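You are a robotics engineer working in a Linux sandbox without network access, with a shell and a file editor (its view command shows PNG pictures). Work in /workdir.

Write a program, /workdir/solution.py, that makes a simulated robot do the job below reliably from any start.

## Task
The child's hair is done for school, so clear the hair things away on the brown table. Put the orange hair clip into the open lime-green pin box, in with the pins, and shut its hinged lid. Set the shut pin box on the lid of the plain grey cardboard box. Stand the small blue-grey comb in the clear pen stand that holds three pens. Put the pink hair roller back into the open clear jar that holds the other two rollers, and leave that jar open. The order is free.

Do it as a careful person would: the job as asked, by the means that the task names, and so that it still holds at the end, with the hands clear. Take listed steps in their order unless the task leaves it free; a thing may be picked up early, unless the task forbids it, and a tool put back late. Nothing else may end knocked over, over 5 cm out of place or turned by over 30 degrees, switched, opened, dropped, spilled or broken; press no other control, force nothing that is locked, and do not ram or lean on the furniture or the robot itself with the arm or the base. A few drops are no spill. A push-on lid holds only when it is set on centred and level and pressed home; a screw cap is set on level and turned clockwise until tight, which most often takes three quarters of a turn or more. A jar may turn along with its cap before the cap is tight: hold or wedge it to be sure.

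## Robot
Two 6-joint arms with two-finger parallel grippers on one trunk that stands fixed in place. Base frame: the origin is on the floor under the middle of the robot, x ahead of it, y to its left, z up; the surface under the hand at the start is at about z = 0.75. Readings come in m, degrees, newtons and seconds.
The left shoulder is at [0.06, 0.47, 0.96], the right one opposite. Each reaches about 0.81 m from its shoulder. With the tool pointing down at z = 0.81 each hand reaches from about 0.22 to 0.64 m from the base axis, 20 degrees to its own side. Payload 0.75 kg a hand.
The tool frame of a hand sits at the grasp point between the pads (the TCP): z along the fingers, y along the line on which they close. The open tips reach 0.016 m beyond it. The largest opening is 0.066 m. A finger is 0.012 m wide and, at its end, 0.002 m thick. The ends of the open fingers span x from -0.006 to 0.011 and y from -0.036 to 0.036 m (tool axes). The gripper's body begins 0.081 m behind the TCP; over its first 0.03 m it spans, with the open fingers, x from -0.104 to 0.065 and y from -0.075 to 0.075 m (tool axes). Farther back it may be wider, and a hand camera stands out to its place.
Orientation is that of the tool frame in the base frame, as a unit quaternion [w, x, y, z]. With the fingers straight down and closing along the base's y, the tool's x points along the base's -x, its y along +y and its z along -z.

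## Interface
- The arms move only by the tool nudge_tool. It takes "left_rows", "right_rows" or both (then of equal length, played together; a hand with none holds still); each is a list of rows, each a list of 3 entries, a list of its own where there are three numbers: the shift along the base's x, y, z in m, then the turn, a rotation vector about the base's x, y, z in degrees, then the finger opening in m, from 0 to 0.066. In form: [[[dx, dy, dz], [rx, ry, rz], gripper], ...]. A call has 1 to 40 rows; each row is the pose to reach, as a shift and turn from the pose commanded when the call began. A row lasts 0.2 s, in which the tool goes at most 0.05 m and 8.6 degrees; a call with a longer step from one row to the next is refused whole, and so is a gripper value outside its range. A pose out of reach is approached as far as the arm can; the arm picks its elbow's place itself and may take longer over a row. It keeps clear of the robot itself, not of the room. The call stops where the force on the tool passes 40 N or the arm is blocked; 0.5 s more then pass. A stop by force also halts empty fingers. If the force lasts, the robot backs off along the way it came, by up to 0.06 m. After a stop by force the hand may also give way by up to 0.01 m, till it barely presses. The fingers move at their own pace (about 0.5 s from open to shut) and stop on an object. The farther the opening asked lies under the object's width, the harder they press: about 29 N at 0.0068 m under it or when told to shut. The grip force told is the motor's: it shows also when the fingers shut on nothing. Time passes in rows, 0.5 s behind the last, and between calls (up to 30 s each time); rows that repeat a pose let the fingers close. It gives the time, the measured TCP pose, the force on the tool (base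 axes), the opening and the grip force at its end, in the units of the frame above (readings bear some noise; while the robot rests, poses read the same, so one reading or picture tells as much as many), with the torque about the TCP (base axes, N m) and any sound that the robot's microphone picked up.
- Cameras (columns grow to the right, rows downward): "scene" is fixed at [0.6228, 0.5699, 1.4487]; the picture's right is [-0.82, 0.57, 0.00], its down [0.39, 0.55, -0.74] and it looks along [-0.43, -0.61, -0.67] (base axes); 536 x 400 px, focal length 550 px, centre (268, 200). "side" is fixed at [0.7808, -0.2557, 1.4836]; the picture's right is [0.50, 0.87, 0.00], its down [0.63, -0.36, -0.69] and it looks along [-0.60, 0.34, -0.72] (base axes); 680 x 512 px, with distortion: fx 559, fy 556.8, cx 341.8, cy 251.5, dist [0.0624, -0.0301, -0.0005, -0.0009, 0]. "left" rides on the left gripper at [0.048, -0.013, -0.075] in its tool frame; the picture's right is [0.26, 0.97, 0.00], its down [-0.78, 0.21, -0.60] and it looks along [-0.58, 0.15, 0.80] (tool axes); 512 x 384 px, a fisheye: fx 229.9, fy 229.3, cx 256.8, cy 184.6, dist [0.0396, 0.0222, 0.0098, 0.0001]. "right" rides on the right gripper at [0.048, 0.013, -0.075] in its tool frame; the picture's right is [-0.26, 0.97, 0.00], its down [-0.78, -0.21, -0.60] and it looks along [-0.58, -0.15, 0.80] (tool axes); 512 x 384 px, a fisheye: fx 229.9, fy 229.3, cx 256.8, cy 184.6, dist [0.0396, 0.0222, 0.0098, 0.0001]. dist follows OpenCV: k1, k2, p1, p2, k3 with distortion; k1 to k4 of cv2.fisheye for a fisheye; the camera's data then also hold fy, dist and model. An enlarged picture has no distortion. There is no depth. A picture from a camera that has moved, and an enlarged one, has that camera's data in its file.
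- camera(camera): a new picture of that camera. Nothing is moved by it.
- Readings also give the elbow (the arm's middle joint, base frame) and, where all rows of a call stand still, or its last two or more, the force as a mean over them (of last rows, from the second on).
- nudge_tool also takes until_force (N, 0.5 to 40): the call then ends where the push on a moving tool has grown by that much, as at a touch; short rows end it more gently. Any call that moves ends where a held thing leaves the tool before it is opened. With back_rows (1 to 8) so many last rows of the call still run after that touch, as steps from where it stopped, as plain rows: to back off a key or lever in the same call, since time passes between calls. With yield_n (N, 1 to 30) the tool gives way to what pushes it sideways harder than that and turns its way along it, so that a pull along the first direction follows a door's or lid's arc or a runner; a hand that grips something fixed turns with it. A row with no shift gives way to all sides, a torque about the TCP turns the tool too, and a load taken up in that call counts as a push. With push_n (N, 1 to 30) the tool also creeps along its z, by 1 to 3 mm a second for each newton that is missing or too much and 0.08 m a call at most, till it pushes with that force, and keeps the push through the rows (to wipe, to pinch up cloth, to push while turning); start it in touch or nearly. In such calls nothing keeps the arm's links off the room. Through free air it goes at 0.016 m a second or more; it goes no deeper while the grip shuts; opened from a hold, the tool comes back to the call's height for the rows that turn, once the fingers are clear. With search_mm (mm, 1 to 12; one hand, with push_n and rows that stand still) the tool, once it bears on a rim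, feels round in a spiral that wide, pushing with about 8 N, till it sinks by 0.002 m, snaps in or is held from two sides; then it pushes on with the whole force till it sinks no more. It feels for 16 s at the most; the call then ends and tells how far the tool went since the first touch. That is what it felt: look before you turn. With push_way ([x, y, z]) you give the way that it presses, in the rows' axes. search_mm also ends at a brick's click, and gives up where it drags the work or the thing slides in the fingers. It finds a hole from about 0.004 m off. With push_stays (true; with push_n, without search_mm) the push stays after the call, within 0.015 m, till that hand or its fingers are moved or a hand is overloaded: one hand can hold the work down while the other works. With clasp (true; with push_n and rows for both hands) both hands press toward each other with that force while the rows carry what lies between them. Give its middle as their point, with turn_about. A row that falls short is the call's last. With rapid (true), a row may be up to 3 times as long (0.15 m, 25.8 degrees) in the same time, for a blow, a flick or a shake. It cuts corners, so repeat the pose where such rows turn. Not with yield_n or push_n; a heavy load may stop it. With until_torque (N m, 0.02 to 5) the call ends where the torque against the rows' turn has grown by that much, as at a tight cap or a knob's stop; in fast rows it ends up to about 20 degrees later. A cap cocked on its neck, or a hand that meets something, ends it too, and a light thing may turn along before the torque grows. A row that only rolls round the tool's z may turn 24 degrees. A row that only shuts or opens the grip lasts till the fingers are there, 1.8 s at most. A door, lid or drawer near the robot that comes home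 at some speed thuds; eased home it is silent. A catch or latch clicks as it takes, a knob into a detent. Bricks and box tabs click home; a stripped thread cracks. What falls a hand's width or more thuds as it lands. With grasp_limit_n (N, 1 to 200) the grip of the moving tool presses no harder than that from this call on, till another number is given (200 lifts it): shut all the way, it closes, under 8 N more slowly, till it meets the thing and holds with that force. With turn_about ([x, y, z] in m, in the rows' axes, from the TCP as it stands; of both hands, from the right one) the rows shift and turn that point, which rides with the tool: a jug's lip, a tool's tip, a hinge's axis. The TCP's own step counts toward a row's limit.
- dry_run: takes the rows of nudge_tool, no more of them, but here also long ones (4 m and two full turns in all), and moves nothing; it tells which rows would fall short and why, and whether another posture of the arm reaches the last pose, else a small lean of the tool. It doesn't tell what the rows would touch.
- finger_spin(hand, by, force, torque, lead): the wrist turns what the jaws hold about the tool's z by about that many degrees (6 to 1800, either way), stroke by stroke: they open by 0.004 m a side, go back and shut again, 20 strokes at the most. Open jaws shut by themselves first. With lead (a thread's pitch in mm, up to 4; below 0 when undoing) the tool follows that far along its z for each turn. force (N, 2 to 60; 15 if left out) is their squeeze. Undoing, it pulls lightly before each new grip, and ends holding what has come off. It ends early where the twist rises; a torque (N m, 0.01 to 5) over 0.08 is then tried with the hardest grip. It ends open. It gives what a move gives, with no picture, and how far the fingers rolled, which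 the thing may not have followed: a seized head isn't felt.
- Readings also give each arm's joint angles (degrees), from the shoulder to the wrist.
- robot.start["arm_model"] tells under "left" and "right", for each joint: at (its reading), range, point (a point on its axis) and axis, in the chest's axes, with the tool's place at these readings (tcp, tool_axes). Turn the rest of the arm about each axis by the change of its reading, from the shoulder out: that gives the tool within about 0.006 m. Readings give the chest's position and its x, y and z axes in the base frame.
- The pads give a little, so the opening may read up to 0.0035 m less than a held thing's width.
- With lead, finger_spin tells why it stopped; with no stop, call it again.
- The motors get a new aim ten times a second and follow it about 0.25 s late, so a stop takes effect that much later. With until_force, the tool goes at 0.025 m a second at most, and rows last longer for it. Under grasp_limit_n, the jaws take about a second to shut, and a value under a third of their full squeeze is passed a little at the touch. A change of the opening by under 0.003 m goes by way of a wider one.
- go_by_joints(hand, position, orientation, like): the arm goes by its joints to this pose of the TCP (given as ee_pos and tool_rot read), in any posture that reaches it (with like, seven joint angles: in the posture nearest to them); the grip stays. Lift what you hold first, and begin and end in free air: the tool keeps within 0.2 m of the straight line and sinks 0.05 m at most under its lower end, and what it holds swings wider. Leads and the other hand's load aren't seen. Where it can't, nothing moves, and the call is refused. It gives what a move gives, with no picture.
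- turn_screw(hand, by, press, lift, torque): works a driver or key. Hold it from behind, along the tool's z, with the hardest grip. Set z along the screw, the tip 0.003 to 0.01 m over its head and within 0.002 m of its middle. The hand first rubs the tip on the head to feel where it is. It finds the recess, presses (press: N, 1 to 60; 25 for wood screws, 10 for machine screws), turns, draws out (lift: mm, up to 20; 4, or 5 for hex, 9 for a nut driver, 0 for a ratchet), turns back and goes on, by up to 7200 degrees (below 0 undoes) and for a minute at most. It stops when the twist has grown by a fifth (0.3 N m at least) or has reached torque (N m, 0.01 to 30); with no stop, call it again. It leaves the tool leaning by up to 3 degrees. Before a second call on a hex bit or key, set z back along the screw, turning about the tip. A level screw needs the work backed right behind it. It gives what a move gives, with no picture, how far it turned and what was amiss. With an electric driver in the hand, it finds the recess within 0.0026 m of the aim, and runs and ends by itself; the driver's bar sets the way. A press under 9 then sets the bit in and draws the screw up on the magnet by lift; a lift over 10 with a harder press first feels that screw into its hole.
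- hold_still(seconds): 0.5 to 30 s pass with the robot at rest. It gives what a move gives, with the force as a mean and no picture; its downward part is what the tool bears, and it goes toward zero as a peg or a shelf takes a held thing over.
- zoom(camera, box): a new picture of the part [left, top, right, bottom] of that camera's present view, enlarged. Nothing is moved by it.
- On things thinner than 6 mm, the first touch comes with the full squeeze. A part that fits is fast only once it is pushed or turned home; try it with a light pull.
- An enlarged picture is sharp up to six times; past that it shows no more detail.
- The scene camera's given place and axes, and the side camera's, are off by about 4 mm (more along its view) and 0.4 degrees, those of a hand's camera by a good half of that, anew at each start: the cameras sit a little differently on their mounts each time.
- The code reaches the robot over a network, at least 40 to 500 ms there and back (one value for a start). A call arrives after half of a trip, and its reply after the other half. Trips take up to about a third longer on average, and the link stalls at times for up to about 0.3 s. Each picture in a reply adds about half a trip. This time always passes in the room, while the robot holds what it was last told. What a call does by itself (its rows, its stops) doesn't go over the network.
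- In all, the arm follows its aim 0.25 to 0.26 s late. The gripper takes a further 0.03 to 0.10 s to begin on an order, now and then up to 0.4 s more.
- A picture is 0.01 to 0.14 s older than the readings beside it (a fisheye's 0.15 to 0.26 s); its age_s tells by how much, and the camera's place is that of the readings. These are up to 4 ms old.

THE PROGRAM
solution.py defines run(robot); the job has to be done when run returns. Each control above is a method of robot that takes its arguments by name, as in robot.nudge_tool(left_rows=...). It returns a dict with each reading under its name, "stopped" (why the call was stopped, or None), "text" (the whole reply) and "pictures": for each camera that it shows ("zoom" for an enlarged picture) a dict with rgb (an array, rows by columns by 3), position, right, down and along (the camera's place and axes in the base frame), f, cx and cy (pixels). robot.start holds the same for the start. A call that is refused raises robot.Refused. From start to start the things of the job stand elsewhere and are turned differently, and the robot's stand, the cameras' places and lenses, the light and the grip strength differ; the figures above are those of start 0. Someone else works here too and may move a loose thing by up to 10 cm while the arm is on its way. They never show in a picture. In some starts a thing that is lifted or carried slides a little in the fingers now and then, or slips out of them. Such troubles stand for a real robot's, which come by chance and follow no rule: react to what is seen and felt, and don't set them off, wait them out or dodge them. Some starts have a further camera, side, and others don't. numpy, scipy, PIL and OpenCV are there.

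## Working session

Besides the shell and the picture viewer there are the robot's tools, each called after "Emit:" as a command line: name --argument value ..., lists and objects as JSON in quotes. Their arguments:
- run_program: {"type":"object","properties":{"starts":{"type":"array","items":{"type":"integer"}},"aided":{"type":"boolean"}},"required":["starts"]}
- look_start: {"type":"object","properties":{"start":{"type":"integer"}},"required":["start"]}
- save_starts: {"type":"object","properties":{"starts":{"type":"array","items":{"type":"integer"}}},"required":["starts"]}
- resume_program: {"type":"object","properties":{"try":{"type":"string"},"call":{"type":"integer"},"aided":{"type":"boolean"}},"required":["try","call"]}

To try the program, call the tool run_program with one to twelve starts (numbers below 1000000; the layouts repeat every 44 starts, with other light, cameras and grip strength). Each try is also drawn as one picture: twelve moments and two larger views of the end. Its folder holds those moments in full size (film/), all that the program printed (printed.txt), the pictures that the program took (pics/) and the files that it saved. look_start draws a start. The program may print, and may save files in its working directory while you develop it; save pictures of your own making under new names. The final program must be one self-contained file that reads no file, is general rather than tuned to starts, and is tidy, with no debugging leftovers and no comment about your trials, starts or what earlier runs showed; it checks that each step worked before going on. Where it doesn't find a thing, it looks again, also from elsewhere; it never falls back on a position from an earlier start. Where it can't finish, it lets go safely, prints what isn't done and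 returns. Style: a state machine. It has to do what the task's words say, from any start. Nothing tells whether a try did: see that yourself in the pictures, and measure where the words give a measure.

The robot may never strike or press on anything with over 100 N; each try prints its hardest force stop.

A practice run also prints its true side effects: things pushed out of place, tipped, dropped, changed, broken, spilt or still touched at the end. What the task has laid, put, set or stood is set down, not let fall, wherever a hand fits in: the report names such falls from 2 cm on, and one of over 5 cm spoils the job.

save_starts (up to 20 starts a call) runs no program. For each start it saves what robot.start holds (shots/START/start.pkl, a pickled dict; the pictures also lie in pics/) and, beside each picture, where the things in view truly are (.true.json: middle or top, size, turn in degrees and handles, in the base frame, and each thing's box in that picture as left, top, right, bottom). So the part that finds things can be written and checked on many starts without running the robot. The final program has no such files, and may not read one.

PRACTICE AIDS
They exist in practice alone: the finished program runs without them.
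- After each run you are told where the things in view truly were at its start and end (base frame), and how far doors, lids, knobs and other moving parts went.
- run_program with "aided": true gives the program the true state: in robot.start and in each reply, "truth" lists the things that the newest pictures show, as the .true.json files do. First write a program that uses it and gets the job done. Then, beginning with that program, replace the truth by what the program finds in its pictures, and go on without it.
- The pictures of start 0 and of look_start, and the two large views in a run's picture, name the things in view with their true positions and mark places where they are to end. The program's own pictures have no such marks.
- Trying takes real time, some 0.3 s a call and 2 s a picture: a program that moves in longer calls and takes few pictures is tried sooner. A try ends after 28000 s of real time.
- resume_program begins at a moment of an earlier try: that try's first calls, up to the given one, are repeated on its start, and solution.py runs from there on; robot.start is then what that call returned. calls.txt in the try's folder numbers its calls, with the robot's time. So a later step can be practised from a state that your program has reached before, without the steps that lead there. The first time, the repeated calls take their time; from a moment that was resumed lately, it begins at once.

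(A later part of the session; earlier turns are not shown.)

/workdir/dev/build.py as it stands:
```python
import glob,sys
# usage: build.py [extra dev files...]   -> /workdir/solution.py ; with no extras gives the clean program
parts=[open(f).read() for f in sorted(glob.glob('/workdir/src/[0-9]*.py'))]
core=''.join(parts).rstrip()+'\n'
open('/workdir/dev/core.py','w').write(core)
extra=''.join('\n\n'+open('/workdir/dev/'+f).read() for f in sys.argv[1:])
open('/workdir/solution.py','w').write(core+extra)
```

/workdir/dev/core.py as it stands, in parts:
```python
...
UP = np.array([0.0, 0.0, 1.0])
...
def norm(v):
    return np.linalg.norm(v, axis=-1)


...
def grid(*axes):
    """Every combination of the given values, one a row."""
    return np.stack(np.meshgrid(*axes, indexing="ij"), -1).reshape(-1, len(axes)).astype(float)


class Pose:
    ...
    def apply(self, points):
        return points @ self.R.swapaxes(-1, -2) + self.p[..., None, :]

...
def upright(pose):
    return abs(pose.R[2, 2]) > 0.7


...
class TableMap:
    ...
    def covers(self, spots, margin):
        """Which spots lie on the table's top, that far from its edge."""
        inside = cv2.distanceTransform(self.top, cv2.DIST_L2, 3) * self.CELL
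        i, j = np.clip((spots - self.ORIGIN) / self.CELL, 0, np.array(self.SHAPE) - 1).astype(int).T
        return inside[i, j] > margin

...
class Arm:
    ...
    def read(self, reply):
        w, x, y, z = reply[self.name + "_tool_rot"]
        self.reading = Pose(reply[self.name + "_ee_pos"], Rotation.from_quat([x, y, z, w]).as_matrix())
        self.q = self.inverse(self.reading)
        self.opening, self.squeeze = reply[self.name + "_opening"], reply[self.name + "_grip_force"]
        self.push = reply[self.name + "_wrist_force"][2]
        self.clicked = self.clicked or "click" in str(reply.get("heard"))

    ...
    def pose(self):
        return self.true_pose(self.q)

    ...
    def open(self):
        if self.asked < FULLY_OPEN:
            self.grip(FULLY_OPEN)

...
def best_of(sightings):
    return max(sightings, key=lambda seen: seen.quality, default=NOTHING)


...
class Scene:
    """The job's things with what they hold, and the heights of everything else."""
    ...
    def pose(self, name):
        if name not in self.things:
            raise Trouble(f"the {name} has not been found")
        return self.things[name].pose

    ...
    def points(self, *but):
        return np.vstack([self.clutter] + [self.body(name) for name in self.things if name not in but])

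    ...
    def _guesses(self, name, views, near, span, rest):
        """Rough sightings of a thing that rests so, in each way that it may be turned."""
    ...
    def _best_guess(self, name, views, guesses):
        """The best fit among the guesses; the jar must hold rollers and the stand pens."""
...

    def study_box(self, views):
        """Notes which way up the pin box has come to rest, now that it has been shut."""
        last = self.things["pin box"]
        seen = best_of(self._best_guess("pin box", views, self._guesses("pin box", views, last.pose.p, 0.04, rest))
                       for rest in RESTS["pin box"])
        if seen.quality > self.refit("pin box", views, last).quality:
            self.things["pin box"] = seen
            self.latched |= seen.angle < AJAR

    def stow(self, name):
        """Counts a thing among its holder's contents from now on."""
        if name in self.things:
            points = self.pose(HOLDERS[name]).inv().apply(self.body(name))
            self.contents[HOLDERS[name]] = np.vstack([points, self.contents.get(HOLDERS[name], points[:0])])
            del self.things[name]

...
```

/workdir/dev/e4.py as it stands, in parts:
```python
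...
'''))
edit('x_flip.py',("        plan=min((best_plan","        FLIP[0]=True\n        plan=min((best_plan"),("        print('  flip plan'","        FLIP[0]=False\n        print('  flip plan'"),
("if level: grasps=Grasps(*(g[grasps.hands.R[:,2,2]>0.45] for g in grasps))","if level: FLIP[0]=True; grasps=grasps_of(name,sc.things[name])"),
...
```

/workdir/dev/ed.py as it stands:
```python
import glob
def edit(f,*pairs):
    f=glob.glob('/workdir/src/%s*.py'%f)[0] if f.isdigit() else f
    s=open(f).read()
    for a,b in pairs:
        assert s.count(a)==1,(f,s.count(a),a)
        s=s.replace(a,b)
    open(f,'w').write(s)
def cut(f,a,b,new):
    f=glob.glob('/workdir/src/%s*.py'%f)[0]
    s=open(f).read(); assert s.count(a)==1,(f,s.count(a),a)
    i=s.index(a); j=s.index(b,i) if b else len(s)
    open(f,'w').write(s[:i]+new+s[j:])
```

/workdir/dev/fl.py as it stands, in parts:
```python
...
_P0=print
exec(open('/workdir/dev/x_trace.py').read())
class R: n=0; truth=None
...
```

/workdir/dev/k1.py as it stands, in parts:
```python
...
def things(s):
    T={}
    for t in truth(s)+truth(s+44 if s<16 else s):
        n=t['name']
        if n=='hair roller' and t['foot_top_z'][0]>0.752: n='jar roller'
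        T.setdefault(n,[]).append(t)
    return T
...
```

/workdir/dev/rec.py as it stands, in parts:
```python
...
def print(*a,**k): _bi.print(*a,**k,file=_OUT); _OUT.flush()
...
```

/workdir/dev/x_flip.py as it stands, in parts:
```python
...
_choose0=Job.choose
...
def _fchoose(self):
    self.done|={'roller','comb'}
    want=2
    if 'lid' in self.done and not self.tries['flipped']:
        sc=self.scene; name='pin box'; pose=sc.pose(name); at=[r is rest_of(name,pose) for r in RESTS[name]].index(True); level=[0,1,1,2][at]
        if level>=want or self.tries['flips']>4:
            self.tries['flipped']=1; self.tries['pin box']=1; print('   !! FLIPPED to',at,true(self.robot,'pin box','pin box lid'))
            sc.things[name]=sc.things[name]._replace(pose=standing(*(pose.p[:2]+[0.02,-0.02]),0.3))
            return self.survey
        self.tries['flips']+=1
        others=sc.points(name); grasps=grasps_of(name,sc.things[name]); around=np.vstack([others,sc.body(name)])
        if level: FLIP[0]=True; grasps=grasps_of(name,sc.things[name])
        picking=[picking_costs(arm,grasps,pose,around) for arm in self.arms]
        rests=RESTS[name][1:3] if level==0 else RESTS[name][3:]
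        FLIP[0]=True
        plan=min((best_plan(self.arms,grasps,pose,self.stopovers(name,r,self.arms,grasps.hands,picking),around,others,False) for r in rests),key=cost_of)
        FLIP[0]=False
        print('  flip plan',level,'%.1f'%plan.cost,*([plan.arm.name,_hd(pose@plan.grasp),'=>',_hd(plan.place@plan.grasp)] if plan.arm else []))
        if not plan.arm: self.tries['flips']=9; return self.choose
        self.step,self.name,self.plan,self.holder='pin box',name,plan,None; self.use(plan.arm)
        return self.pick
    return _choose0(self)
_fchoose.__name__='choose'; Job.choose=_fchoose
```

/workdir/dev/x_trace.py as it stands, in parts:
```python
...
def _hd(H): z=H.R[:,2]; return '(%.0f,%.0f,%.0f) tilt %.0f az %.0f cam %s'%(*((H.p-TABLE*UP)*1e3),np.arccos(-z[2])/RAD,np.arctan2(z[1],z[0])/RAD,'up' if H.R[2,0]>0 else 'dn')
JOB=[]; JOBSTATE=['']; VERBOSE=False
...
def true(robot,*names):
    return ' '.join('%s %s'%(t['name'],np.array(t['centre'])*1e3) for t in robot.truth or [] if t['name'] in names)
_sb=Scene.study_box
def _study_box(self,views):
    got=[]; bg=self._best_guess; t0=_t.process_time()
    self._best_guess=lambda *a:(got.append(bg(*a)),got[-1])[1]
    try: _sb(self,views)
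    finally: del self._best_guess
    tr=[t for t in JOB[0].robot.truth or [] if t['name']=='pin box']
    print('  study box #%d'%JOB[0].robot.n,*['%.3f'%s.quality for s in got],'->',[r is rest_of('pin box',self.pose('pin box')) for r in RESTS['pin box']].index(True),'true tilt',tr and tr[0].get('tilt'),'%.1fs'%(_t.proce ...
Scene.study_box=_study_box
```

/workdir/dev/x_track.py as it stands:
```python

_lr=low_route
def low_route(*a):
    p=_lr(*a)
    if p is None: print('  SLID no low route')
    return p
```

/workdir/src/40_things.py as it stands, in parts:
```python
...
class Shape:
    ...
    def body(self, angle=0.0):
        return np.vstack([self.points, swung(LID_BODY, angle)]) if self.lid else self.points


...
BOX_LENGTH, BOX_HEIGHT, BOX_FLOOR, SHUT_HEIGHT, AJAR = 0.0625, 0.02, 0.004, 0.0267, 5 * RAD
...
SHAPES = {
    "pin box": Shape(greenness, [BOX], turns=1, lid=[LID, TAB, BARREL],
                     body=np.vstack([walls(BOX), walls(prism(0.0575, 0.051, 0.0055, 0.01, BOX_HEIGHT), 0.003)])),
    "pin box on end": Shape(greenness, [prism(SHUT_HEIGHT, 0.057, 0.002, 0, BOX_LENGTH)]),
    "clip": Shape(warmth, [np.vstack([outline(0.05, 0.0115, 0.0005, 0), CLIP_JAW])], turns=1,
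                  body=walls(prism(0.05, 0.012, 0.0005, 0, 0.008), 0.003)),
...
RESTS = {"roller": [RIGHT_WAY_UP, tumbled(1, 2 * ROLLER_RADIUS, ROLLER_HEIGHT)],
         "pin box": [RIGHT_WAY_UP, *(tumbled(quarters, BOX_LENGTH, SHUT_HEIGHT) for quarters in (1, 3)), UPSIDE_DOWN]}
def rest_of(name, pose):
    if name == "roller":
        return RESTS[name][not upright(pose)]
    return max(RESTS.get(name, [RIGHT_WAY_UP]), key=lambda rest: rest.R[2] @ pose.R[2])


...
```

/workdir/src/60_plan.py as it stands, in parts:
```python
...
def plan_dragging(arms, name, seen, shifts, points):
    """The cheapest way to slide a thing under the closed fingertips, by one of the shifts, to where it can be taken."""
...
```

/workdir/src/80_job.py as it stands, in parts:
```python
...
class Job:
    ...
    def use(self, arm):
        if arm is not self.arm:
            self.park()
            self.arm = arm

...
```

```bash
cd /workdir/dev; cat > e5.py <<'E'
from ed import *
cut('70','''        seen = best_of(self._best_guess("pin box"''','''    def stow(''','''        guesses = [guess for rest in RESTS["pin box"] for guess in self._guesses("pin box", views, last.pose.p, 0.04, rest)]
        self.things["pin box"] = self._best_guess("pin box", views, [last, *guesses])
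        self.latched |= self.things["pin box"].angle < AJAR

''')
edit('70',('''        last = self.things["pin box"]
        guesses = [guess for rest in RESTS["pin box"] for guess in self._guesses("pin box", views, last.pose.p, 0.04, rest)]
        self.things["pin box"] = self._best_guess("pin box", views, [last, *guesses])
        self.latched |= self.things["pin box"].angle < AJAR
''','''        name, last = "pin box", self.things["pin box"]
        guesses = [guess for rest in RESTS[name] for guess in self._guesses(name, views, last.pose.p, 0.04, rest)]
        self.things[name] = self._best_guess(name, views, [last, *guesses])
        self.latched |= self.things[name].angle < AJAR
'''))
cut('x_trace.py' and '70','    def study_box','    def study_box','    def study_box') if False else None
s=open('x_trace.py').read(); i=s.index('_sb=Scene.study_box')
open('x_trace.py','w').write(s[:i]+'''_sb=Scene.study_box
def _study_box(self,views):
    got=[]; rf=self.refit; t0=_t.process_time()
    self.refit=lambda *a:(got.append(rf(*a)),got[-1])[1]
    try: _sb(self,views)
    finally: del self.refit
    tr=[t for t in JOB[0].robot.truth or [] if t['name']=='pin box']
    print('  study box #%d'%JOB[0].robot.n,*['%.3f'%best_of(s for s in got if rest_of('pin box',s.pose) is r).quality for r in RESTS['pin box']],'->',[r is rest_of('pin box',self.pose('pin box')) for r in RESTS['pin box']].index(True),'true tilt',tr and tr[0].get('tilt'),'%.1fs'%(_t.process_time()-t0))
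Scene.study_box=_study_box
''')
edit('x_flip.py',("    return _choose0(self)","""    if self.tries['flipped'] and not self.tries['dragged'] and 'pin box' not in self.done:
        self.tries['dragged']=1; sc=self.scene; name='pin box'; pose=sc.pose(name)
        shifts=grid(*[np.arange(-0.08,0.081,0.02)]*2,[0]); shifts=shifts[sc.table.covers((pose.p+shifts)[:,:2],0.04)&(norm(shifts)>0.05)]
        plan=plan_dragging(self.arms,name,sc.things[name],shifts,sc.points(name))
        if plan.arm and np.isfinite(plan.cost) and upright(pose):
            print('  !! DRAG by',(plan.place.p-pose.p)*1e3,_hd(pose@plan.grasp),true(self.robot,'pin box'))
            self.step,self.name,self.plan,self.holder='pin box',name,plan,None; self.use(plan.arm); return self.drag
    return _choose0(self)"""))
E
PYTHONPATH=. python3 e5.py; python3 build.py x_trace.py x_track.py x_flip.py rec.py; sed -n '/^def plan_dragging/,/^def vantage/p' ../src/60_plan.py | head -12
```

```text
def plan_dragging(arms, name, seen, shifts, points):
    """The cheapest way to slide a thing under the closed fingertips, by one of the shifts, to where it can be taken."""
    pose, body, grasps = seen.pose, SHAPES[name].body(), grasps_of(name, seen)
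    low = points[points[:, 2] < TABLE + 0.039]
    gaps = [room(pose.shifted(share * shifts), body, low) for share in np.linspace(0, 1, 5)]
    shifts = shifts[np.min(gaps, 0) > np.minimum(gaps[0] - 0.002, 0.006)]
    onward = [30 * norm(shift) + min(picking_costs(arm, grasps, pose.shifted(shift), points).min() for arm in arms)
              for shift in shifts]
    top = pose.p + body[:, 2].max() * UP
    hands, costs = pinches([[*top, k * np.pi / 6] for k in range(6)], range(-60, 61, 10))
    plans, rises = [], -STAND_OFF * hands.R[:, :, 2]
    for index, arm in itertools.product(np.argsort(onward)[:6], arms):
```

```bash
cd /workdir/dev; cat > e6.py <<'E'
from ed import *
edit('60',('''    top = pose.p + body[:, 2].max() * UP
''','''    top = [*pose.apply(SHAPES[name].solids[0]).mean(0)[:2], pose.apply(body)[:, 2].max()]
'''))
E
PYTHONPATH=. python3 e6.py; python3 build.py x_trace.py x_track.py x_flip.py rec.py
```

```text
(no output)
```

Emit:
run_program --starts '[252,253,254,255,256]' --aided true

```text
start 252: the program ran to its end; ended at 532 s after 260 calls; force stops 0; side effects: none; picture: runs/077_start252/film.png
truly, at the start (base frame, m): orange hair clip middle [0.555, -0.24, 0.751], turned -153.0 degrees; pin box middle [0.592, -0.169, 0.76], turned -42.0 degrees; pin box lid middle [0.618, -0.14, 0.799], turned to 101.1 degrees (shut 0.0, open 115.0); gift box lid middle [0.636, 0.127, 0.811], turned -45.0 degrees; fine comb middle [0.319, 0.036, 0.751], turned -45.0 degrees; pen stand middle [0.417, 0.177, 0.788], turned -45.0 degrees; hair roller middle [0.511, -0.027, 0.78], turned 112.0 degrees; roller jar middle [0.495, 0.071, 0.794], turned -45.0 degrees; pen middle [0.408, 0.176, 0.812], turned -42.0 degrees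; pen middle [0.431, 0.153, 0.811], turned -46.0 degrees; orange hair clip jaw middle [0.553, -0.241, 0.758], turned to -0.0 degrees (shut 0.0, open 26.0); pen middle [0.416, 0.192, 0.808], turned -44.0 degrees; hair roller middle [0.48, 0.075, 0.784], turned -100.0 degrees; hair pin middle [0.582, -0.18, 0.755], turned -47.0 degrees; hair pin middle [0.591, -0.17, 0.755], turned -42.0 degrees; hair roller middle [0.506, 0.081, 0.784], turned -100.0 degrees
truly, at the end (base frame, m): orange hair clip middle [0.651, 0.123, 0.82], turned -127.0 degrees; pin box middle [0.637, 0.127, 0.823], turned -15.0 degrees; pin box lid middle [0.637, 0.126, 0.837], turned to -0.0 degrees (shut 0.0, open 115.0); gift box lid middle [0.637, 0.127, 0.811], turned -45.0 degrees; fine comb middle [0.319, 0.036, 0.751], turned -45.0 degrees; pen stand middle [0.417, 0.177, 0.788], turned -45.0 degrees; hair roller middle [0.511, -0.027, 0.78], turned 112.0 degrees; roller jar middle [0.495, 0.071, 0.794], turned -45.0 degrees; folded notice middle [0.339, 0.401, 0.765], its own corners [[0.305, 0.317, 0.75], [0.331, 0.32, 0.807], [0.314, 0.479, 0.807], [0.288, 0.476, 0.75]], 53% lying open; phone middle [0.455, 0.388, 0.754], turned -174.0 degrees; pen middle [0.416, 0.192, 0.808], turned -44.0 degrees; pen middle [0.408, 0.176, 0.812], turned -42.0 degrees; charging plug middle [0.48, 0.261, 0.753], turned -174.0 degrees; pen middle [0.431, 0.153, 0.811], turned -46.0 degrees; right wardrobe door middle [0.035, 0.846, 1.019], turned to 0.0 degrees (shut 0.0, open 88.0)
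truly, parts that move: pin box lid turns from 0 (shut) to 115 (open) degrees: 101.1 at the start, 0 to 101.6 on the way, -0 at the end; orange hair clip jaw turns from 0 (shut) to 26 (open) degrees: -0 at the start, -0 to -0 on the way, -0 at the end; right wardrobe door turns from 0 (shut) to 88 (open) degrees: 0 at the start, 0 to 0 on the way, 0 at the end

start 253: the program ran to its end; ended at 685 s after 352 calls; force stops 0; side effects: hair pin tipped; picture: runs/077_start253/film.png
truly, at the start (base frame, m): orange hair clip middle [0.532, -0.16, 0.751], turned -175.0 degrees; pin box middle [0.568, -0.073, 0.76], turned 149.0 degrees; pin box lid middle [0.548, -0.107, 0.799], turned to 101.1 degrees (shut 0.0, open 115.0); gift box lid middle [0.566, 0.127, 0.811], turned -45.0 degrees; fine comb middle [0.248, 0.036, 0.751], turned -45.0 degrees; pen stand middle [0.346, 0.177, 0.788], turned -45.0 degrees; hair roller middle [0.457, -0.124, 0.78], turned -41.0 degrees; roller jar middle [0.424, 0.071, 0.794], turned -45.0 degrees; pen middle [0.36, 0.153, 0.811], turned -46.0 degrees; pen middle [0.337, 0.176, 0.812], turned -42.0 degrees; pen middle [0.345, 0.192, 0.808], turned -44.0 degrees; hair roller middle [0.409, 0.075, 0.784], turned -100.0 degrees; hair roller middle [0.435, 0.081, 0.784], turned -100.0 degrees; charging plug middle [0.409, 0.261, 0.753], turned -174.0 degrees; orange hair clip jaw middle [0.529, -0.16, 0.758], turned to -0.0 degrees (shut 0.0, open 26.0); gift box middle [0.566, 0.127, 0.779], turned -45.0 degrees
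truly, at the end (base frame, m): orange hair clip middle [0.578, 0.117, 0.818], turned -179.0 degrees; pin box middle [0.572, 0.126, 0.823], turned 119.0 degrees; pin box lid middle [0.573, 0.127, 0.837], turned to -0.0 degrees (shut 0.0, open 115.0); gift box lid middle [0.566, 0.127, 0.811], turned -45.0 degrees; fine comb middle [0.248, 0.036, 0.751], turned -45.0 degrees; pen stand middle [0.346, 0.177, 0.788], turned -45.0 degrees; hair roller middle [0.457, -0.124, 0.78], turned -41.0 degrees; roller jar middle [0.424, 0.071, 0.794], turned -45.0 degrees; folded notice middle [0.269, 0.401, 0.765], its own corners [[0.234, 0.317, 0.75], [0.26, 0.32, 0.807], [0.244, 0.479, 0.807], [0.218, 0.476, 0.75]], 53% lying open; phone middle [0.384, 0.388, 0.754], turned -174.0 degrees; pen middle [0.345, 0.192, 0.808], turned -44.0 degrees; charging plug middle [0.409, 0.261, 0.753], turned -174.0 degrees; pen middle [0.337, 0.176, 0.812], turned -42.0 degrees; pen middle [0.36, 0.153, 0.811], turned -46.0 degrees; radio tuning knob middle [0.627, 0.407, 0.777], turned to 0.0 degrees (shut 0.0, open 270.0); trinket box lid middle [0.692, 0.5, 0.904], turned to -0.0 degrees (shut 0.0, open 105.0)
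truly, parts that move: pin box lid turns from 0 (shut) to 115 (open) degrees: 101.1 at the start, 0 to 103.2 on the way, -0 at the end; orange hair clip jaw turns from 0 (shut) to 26 (open) degrees: -0 at the start, -0 to -0 on the way, -0 at the end; radio tuning knob turns from 0 (shut) to 270 (open) degrees: 0 at the start, 0 to 0 on the way, 0 at the end; card wallet flap turns from 0 (shut) to 170 (open) degrees: -0 at the start, -0 to -0 on the way, -0 at the end; trinket box lid turns from 0 (shut) to 105 (open) degrees: -0 at the start, -0 to -0 on the way, -0 at the end; radio volume knob turns from 0 (shut) to 270 (open) degrees: 0 at the start, 0 to 0 on the way, 0 at the end

start 254: the program ran to its end; ended at 622 s after 310 calls; force stops 0; side effects: hair pin tipped; hair pin tipped; picture: runs/077_start254/film.png
truly, at the start (base frame, m): orange hair clip middle [0.592, -0.275, 0.751], turned 160.0 degrees; pin box middle [0.487, -0.017, 0.76], turned 152.0 degrees; pin box lid middle [0.468, -0.052, 0.799], turned to 101.1 degrees (shut 0.0, open 115.0); gift box lid middle [0.566, 0.127, 0.811], turned -45.0 degrees; fine comb middle [0.248, 0.036, 0.751], turned -45.0 degrees; pen stand middle [0.346, 0.177, 0.788], turned -45.0 degrees; hair roller middle [0.434, -0.088, 0.78], turned 100.0 degrees; roller jar middle [0.424, 0.071, 0.794], turned -45.0 degrees; pen middle [0.36, 0.153, 0.811], turned -46.0 degrees; pen middle [0.337, 0.176, 0.812], turned -42.0 degrees; pen middle [0.345, 0.192, 0.808], turned -44.0 degrees; hair roller middle [0.409, 0.075, 0.784], turned -100.0 degrees; hair roller middle [0.435, 0.081, 0.784], turned -100.0 degrees; charging plug middle [0.409, 0.261, 0.753], turned -174.0 degrees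; gift box middle [0.566, 0.127, 0.779], turned -45.0 degrees; phone middle [0.384, 0.388, 0.754], turned -174.0 degrees
truly, at the end (base frame, m): orange hair clip middle [0.579, 0.129, 0.818], turned -76.0 degrees; pin box middle [0.57, 0.126, 0.823], turned -57.0 degrees; pin box lid middle [0.569, 0.126, 0.837], turned to -0.0 degrees (shut 0.0, open 115.0); gift box lid middle [0.566, 0.127, 0.811], turned -45.0 degrees; fine comb middle [0.248, 0.036, 0.751], turned -45.0 degrees; pen stand middle [0.346, 0.177, 0.788], turned -45.0 degrees; hair roller middle [0.434, -0.088, 0.78], turned 100.0 degrees; roller jar middle [0.424, 0.071, 0.794], turned -45.0 degrees; folded notice middle [0.269, 0.401, 0.765], its own corners [[0.234, 0.317, 0.75], [0.26, 0.32, 0.807], [0.244, 0.479, 0.807], [0.218, 0.476, 0.75]], 53% lying open; phone middle [0.384, 0.388, 0.754], turned -174.0 degrees; pen middle [0.345, 0.192, 0.808], turned -44.0 degrees; charging plug middle [0.409, 0.261, 0.753], turned -174.0 degrees; pen middle [0.337, 0.176, 0.812], turned -42.0 degrees; pen middle [0.36, 0.153, 0.811], turned -46.0 degrees; radio tuning knob middle [0.627, 0.407, 0.777], turned to 0.0 degrees (shut 0.0, open 270.0); trinket box lid middle [0.692, 0.5, 0.904], turned to -0.0 degrees (shut 0.0, open 105.0)
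truly, parts that move: pin box lid turns from 0 (shut) to 115 (open) degrees: 101.1 at the start, 0 to 101.1 on the way, -0 at the end; radio tuning knob turns from 0 (shut) to 270 (open) degrees: 0 at the start, 0 to 0 on the way, 0 at the end; trinket box lid turns from 0 (shut) to 105 (open) degrees: -0 at the start, -0 to -0 on the way, -0 at the end; orange hair clip jaw turns from 0 (shut) to 26 (open) degrees: -0 at the start, -0 to -0 on the way, -0 at the end; card wallet flap turns from 0 (shut) to 170 (open) degrees: -0 at the start, -0 to -0 on the way, -0 at the end; radio volume knob turns from 0 (shut) to 270 (open) degrees: 0 at the start, 0 to 0 on the way, 0 at the end; sticker booklet cover turns from 0 (shut) to 180 (open) degrees: -0 at the start, -0 to -0 on the way, -0 at the end

start 255: the program ran to its end; ended at 617 s after 314 calls; force stops 0; side effects: hair pin tipped; picture: runs/077_start255/film.png
truly, at the start (base frame, m): orange hair clip middle [0.665, -0.156, 0.751], turned 157.0 degrees; pin box middle [0.495, -0.003, 0.76], turned -75.0 degrees; pin box lid middle [0.533, 0.008, 0.799], turned to 101.1 degrees (shut 0.0, open 115.0); gift box lid middle [0.566, 0.198, 0.811], turned -45.0 degrees; fine comb middle [0.248, 0.107, 0.751], turned -45.0 degrees; pen stand middle [0.346, 0.247, 0.788], turned -45.0 degrees; hair roller middle [0.358, -0.006, 0.78], turned -61.0 degrees; roller jar middle [0.424, 0.141, 0.794], turned -45.0 degrees; pen middle [0.36, 0.224, 0.811], turned -46.0 degrees; pen middle [0.337, 0.247, 0.812], turned -42.0 degrees; pen middle [0.345, 0.263, 0.808], turned -44.0 degrees; hair roller middle [0.409, 0.146, 0.784], turned -100.0 degrees; hair roller middle [0.435,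 0.152, 0.784], turned -100.0 degrees; charging plug middle [0.409, 0.331, 0.753], turned -174.0 degrees; gift box middle [0.566, 0.198, 0.779], turned -45.0 degrees; phone middle [0.384, 0.458, 0.754], turned -174.0 degrees
truly, at the end (base frame, m): orange hair clip middle [0.579, 0.212, 0.82], turned -44.0 degrees; pin box middle [0.568, 0.196, 0.823], turned -44.0 degrees; pin box lid middle [0.568, 0.196, 0.837], turned to -0.0 degrees (shut 0.0, open 115.0); gift box lid middle [0.566, 0.198, 0.811], turned -45.0 degrees; fine comb middle [0.248, 0.107, 0.751], turned -45.0 degrees; pen stand middle [0.346, 0.247, 0.788], turned -45.0 degrees; hair roller middle [0.358, -0.006, 0.78], turned -61.0 degrees; roller jar middle [0.424, 0.141, 0.794], turned -45.0 degrees; folded notice middle [0.269, 0.472, 0.765], its own corners [[0.234, 0.388, 0.75], [0.26, 0.39, 0.807], [0.244, 0.549, 0.807], [0.218, 0.547, 0.75]], 53% lying open; phone middle [0.384, 0.458, 0.754], turned -174.0 degrees; pen middle [0.345, 0.263, 0.808], turned -44.0 degrees; pen middle [0.337, 0.247, 0.812], turned -42.0 degrees; charging plug middle [0.409, 0.331, 0.753], turned -174.0 degrees; pen middle [0.36, 0.224, 0.811], turned -46.0 degrees; radio tuning knob middle [0.627, 0.478, 0.777], turned to 0.0 degrees (shut 0.0, open 270.0); hair roller middle [0.409, 0.146, 0.784], turned -100.0 degrees
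truly, parts that move: pin box lid turns from 0 (shut) to 115 (open) degrees: 101.1 at the start, 0 to 101.1 on the way, -0 at the end; radio tuning knob turns from 0 (shut) to 270 (open) degrees: 0 at the start, 0 to 0 on the way, 0 at the end; orange hair clip jaw turns from 0 (shut) to 26 (open) degrees: -0 at the start, -0 to -0 on the way, -0 at the end

start 256: the program ran to its end; ended at 446 s after 215 calls; force stops 0; side effects: none; picture: runs/077_start256/film.png
truly, at the start (base frame, m): orange hair clip middle [0.599, -0.198, 0.751], turned -159.0 degrees; pin box middle [0.522, -0.093, 0.76], turned 47.0 degrees; pin box lid middle [0.493, -0.066, 0.799], turned to 101.1 degrees (shut 0.0, open 115.0); gift box lid middle [0.566, 0.128, 0.811], turned -45.0 degrees; fine comb middle [0.248, 0.036, 0.751], turned -45.0 degrees; pen stand middle [0.346, 0.177, 0.788], turned -45.0 degrees; hair roller middle [0.46, -0.157, 0.78], turned -20.0 degrees; roller jar middle [0.424, 0.071, 0.794], turned -45.0 degrees; pen middle [0.36, 0.153, 0.811], turned -46.0 degrees; pen middle [0.337, 0.176, 0.812], turned -42.0 degrees; pen middle [0.345, 0.193, 0.808], turned -44.0 degrees; hair roller middle [0.409, 0.075, 0.784], turned -99.0 degrees; hair roller middle [0.435, 0.082, 0.784], turned -99.0 degrees; charging plug middle [0.409, 0.261, 0.753], turned -174.0 degrees; gift box middle [0.566, 0.128, 0.779], turned -45.0 degrees; hair pin middle [0.532, -0.103, 0.755], turned 42.0 degrees
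truly, at the end (base frame, m): orange hair clip middle [0.577, 0.11, 0.82], turned -165.0 degrees; pin box middle [0.569, 0.128, 0.823], turned 15.0 degrees; pin box lid middle [0.569, 0.128, 0.837], turned to -0.0 degrees (shut 0.0, open 115.0); gift box lid middle [0.566, 0.127, 0.811], turned -45.0 degrees; fine comb middle [0.248, 0.036, 0.751], turned -45.0 degrees; pen stand middle [0.346, 0.177, 0.788], turned -45.0 degrees; hair roller middle [0.46, -0.157, 0.78], turned -20.0 degrees; roller jar middle [0.424, 0.071, 0.794], turned -45.0 degrees; folded notice middle [0.269, 0.401, 0.765], its own corners [[0.234, 0.317, 0.75], [0.26, 0.32, 0.807], [0.243, 0.479, 0.807], [0.218, 0.476, 0.75]], 53% lying open; phone middle [0.384, 0.388, 0.754], turned -174.0 degrees; pen middle [0.345, 0.193, 0.808], turned -44.0 degrees; charging plug middle [0.409, 0.261, 0.753], turned -174.0 degrees; pen middle [0.337, 0.176, 0.812], turned -42.0 degrees; pen middle [0.36, 0.153, 0.811], turned -46.0 degrees; radio tuning knob middle [0.627, 0.407, 0.777], turned to 0.0 degrees (shut 0.0, open 270.0); trinket box lid middle [0.692, 0.5, 0.904], turned to -0.0 degrees (shut 0.0, open 105.0)
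truly, parts that move: pin box lid turns from 0 (shut) to 115 (open) degrees: 101.1 at the start, 0 to 103.7 on the way, -0 at the end; radio tuning knob turns from 0 (shut) to 270 (open) degrees: 0 at the start, 0 to 0 on the way, 0 at the end; trinket box lid turns from 0 (shut) to 105 (open) degrees: -0 at the start, -0 to -0 on the way, -0 at the end; orange hair clip jaw turns from 0 (shut) to 26 (open) degrees: -0 at the start, -0 to -0 on the way, -0 at the end; card wallet flap turns from 0 (shut) to 170 (open) degrees: -0 at the start, -0 to -0 on the way, -0 at the end; right arm of the glasses turns from 0 (shut) to 78 (open) degrees: -0 at the start, -0 to -0 on the way, -0 at the end; left arm of the glasses turns from 0 (shut) to 78 (open) degrees: -0 at the start, -0 to -0 on the way, -0 at the end
```

```bash
cd /workdir/runs; for d in 077_*; do echo "### $d"; grep -E "flip plan|FLIPPED|study box|Trouble|  plan pin|stowed pin|Traceback|!!" $d/out.txt | cut -c1-140; grep -A14 DRAG $d/out.txt | grep -E ">>|follow|touch"; done
```

```text
### 077_start252
  flip plan 0 15.7 right (376,-27,12) tilt 45 az 0 cam dn => (421,-58,47) tilt 45 az 90 cam up
  study box #158 0.213 0.458 0.433 0.217 -> 1 true tilt 86 0.6s
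  flip plan 1 inf
   !! FLIPPED to 1 pin box [ 559. -134.  782.] pin box lid [ 552. -145.  783.]
  study box #181 0.343 0.465 0.438 0.253 -> 1 true tilt 86 1.4s
  plan pin box pin box -> None right 11.2 (560,-138,51) tilt 50 az 60 cam up => (400,-19,14) tilt 40 az -0 cam dn
  study box #215 0.490 0.182 0.206 0.399 -> 0 true tilt 0 0.7s
  plan pin box pin box -> grey box left 4.9 (399,-17,13) tilt 25 az 1 cam up => (620,132,76) tilt 25 az -15 cam up
  stowed pin box True [ 1.2 -2.5 63.2] q0.44
### 077_start253
  flip plan 0 17.3 left (504,-47,14) tilt 35 az -30 cam up => (501,281,52) tilt 55 az -90 cam dn
  study box #151 0.189 0.341 0.377 0.175 -> 2 true tilt 86 0.8s
  flip plan 1 22.9 left (504,277,46) tilt 50 az 90 cam dn => (501,295,14) tilt 40 az -90 cam up
  study box #188 0.307 0.152 0.150 0.431 -> 3 true tilt 180 0.9s
   !! FLIPPED to 3 pin box [503. 279. 767.] pin box lid [503. 279. 753.]
  study box #211 0.310 0.155 0.175 0.441 -> 3 true tilt 180 0.8s
  !! DRAG by [-40.  40.   0.] (503,279,28) tilt 10 az 180 cam up pin box [503. 279. 767.]
  study box #229 0.331 0.168 0.189 0.442 -> 3 true tilt 180 0.8s
  plan pin box pin box -> None left 15.7 (477,322,17) tilt 45 az -90 cam up => (501,296,48) tilt 45 az 90 cam dn
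   !! stopped 244 stopped in row 6 (left hand): the held thing left the tool; the commanded p e104
Trouble: the left arm stopped: stopped in row 6 (left hand): the held thing left the tool; the commanded pose is now the measured one
  study box #270 0.321 0.169 0.176 0.454 -> 3 true tilt 180 0.7s
  plan pin box pin box -> None left 16.4 (480,321,17) tilt 45 az -90 cam up => (481,276,48) tilt 45 az 90 cam dn
  study box #310 0.190 0.332 0.373 0.176 -> 2 true tilt 86 0.8s
  plan pin box pin box -> grey box left 5.2 (500,258,46) tilt 50 az -91 cam up => (558,140,76) tilt 40 az -60 cam dn
  stowed pin box True [ 4.4 -7.6 62.9] q0.44
  follow pin box #214  [ 0.5 -0.3] -0.7° q0.48 lid 0.0
  touch #221 True z 27.8 F 10.9
   >> #221-222 orange hair clip [-27.  28.   0.] yaw 52.0 53.0 tilt 171
   >> #221-222 pin box [-27.  28.   0.] yaw 90.0 91.0 tilt 180
  follow pin box #229  [-0.1  0.2] 0.5° q0.44 lid 0.0
  follow pin box #233  [1. 2.] 0.1° q0.33 lid 0.0
  follow pin box #237  [-0.1 -0.1] 0.3° q0.34 lid 0.0
### 077_start254
  flip plan 0 23.6 left (475,-4,12) tilt 10 az -28 cam up => (521,339,52) tilt 80 az -90 cam dn
  study box #160 0.208 0.341 0.381 0.195 -> 2 true tilt 86 0.8s
  flip plan 1 21.8 left (523,339,46) tilt 50 az 90 cam dn => (521,355,14) tilt 40 az -90 cam up
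  study box #197 0.315 0.175 0.180 0.442 -> 3 true tilt 180 0.9s
   !! FLIPPED to 3 pin box [519. 342. 767.] pin box lid [519. 342. 753.]
  study box #220 0.310 0.176 0.184 0.425 -> 3 true tilt 180 0.9s
  !! DRAG by [-40. -40.   0.] (522,341,28) tilt 10 az 180 cam up pin box [519. 342. 767.]
  study box #238 0.319 0.171 0.171 0.433 -> 3 true tilt 180 0.7s
  plan pin box pin box -> None left 15.6 (487,293,17) tilt 45 az 91 cam dn => (501,384,43) tilt 45 az -90 cam up
  study box #271 0.197 0.385 0.351 0.205 -> 1 true tilt 86 0.5s
  plan pin box pin box -> grey box left 4.9 (506,381,46) tilt 50 az 90 cam up => (561,140,76) tilt 40 az -60 cam dn
  stowed pin box True [ 2.  -4.5 63.3] q0.40
  follow pin box #223  [ 0.2 -0.2] -1.1° q0.48 lid 0.0
  touch #230 True z 26.0 F 11.7
   >> #230-231 orange hair clip [-36. -38.   0.] yaw 123.0 123.0 tilt 171
   >> #230-231 pin box [-36. -38.   0.] yaw 91.0 91.0 tilt 180
  follow pin box #238  [-0.1 -0. ] 0.6° q0.43 lid 0.0
  follow pin box #242  [ 0.5 -1.2] -0.2° q0.39 lid 0.0
  follow pin box #246  [-0.7  1.1] 0.2° q0.31 lid 0.0
### 077_start255
  flip plan 0 15.9 right (493,-24,14) tilt 35 az 107 cam dn => (499,-21,52) tilt 55 az 90 cam up
  study box #118 0.205 0.377 0.419 0.190 -> 2 true tilt 86 0.9s
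  flip plan 1 24.2 left (503,-15,46) tilt 40 az -90 cam up => (461,-46,14) tilt 50 az -90 cam dn
  study box #158 0.294 0.162 0.153 0.353 -> 3 true tilt 180 0.7s
   !! FLIPPED to 3 pin box [525.  19. 767.] pin box lid [525.  19. 753.]
  study box #181 0.279 0.151 0.144 0.348 -> 3 true tilt 180 0.7s
  stowed pin box False [-155.9  -97.    26.7] q0.35
  !! DRAG by [ 20. -60.   0.] (520,18,29) tilt 30 az 60 cam up pin box [525.  19. 767.]
  study box #208 0.340 0.162 0.157 0.421 -> 3 true tilt 180 0.8s
  plan pin box pin box -> None right 15.7 (517,-12,17) tilt 45 az 1 cam dn => (522,-223,48) tilt 45 az 120 cam up
  study box #242 0.177 0.345 0.390 0.153 -> 2 true tilt 86 0.7s
  plan pin box pin box -> None right 10.2 (531,-218,51) tilt 50 az -60 cam up => (471,-57,14) tilt 40 az 120 cam dn
  study box #273 0.493 0.154 0.149 0.420 -> 0 true tilt 0 0.7s
  plan pin box pin box -> grey box left 5.0 (457,-21,13) tilt 20 az -60 cam dn => (548,212,76) tilt 20 az -45 cam dn
  stowed pin box True [ 0.4 -3.3 63.1] q0.41
  follow pin box #191  [ 0.4 -0.7] -0.1° q0.49 lid 0.0
  touch #200 True z 29.7 F 9.2
   >> #200-201 orange hair clip [ 12. -30.   0.] yaw 179.0 -180.0 tilt 171
   >> #200-201 pin box [ 12. -30.   0.] yaw 179.0 -180.0 tilt 180
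  follow pin box #208  [0.4 0.1] 0.1° q0.42 lid 0.0
  follow pin box #211  [0.6 0.5] -0.0° q0.37 lid 0.0
  follow pin box #215  [-0.4  0.1] 0.2° q0.26 lid 0.0
### 077_start256
  flip plan 0 20.7 right (508,-108,14) tilt 30 az 49 cam dn => (401,-100,52) tilt 60 az 120 cam up
  study box #115 0.177 0.420 0.395 0.171 -> 1 true tilt 86 0.9s
  flip plan 1 inf
   !! FLIPPED to 1 pin box [563. -93. 782.] pin box lid [ 563. -107.  783.]
  study box #138 0.251 0.396 0.362 0.191 -> 1 true tilt 86 1.4s
  plan pin box pin box -> None right 9.9 (564,-98,51) tilt 50 az 92 cam up => (383,-69,14) tilt 40 az -30 cam dn
  study box #170 0.490 0.174 0.183 0.407 -> 0 true tilt 0 0.9s
  plan pin box pin box -> grey box left 4.7 (382,-67,13) tilt 25 az -29 cam up => (545,121,76) tilt 25 az 15 cam up
  stowed pin box True [ 3.  -2.7 62.7] q0.43
```

```bash
cd /workdir/dev; awk 'length>120{print FILENAME": "FNR}' ../src/*.py; python3 build.py x_trace.py x_track.py rec.py; cp -r ../src ../src_078
```

```text
(no output)
```

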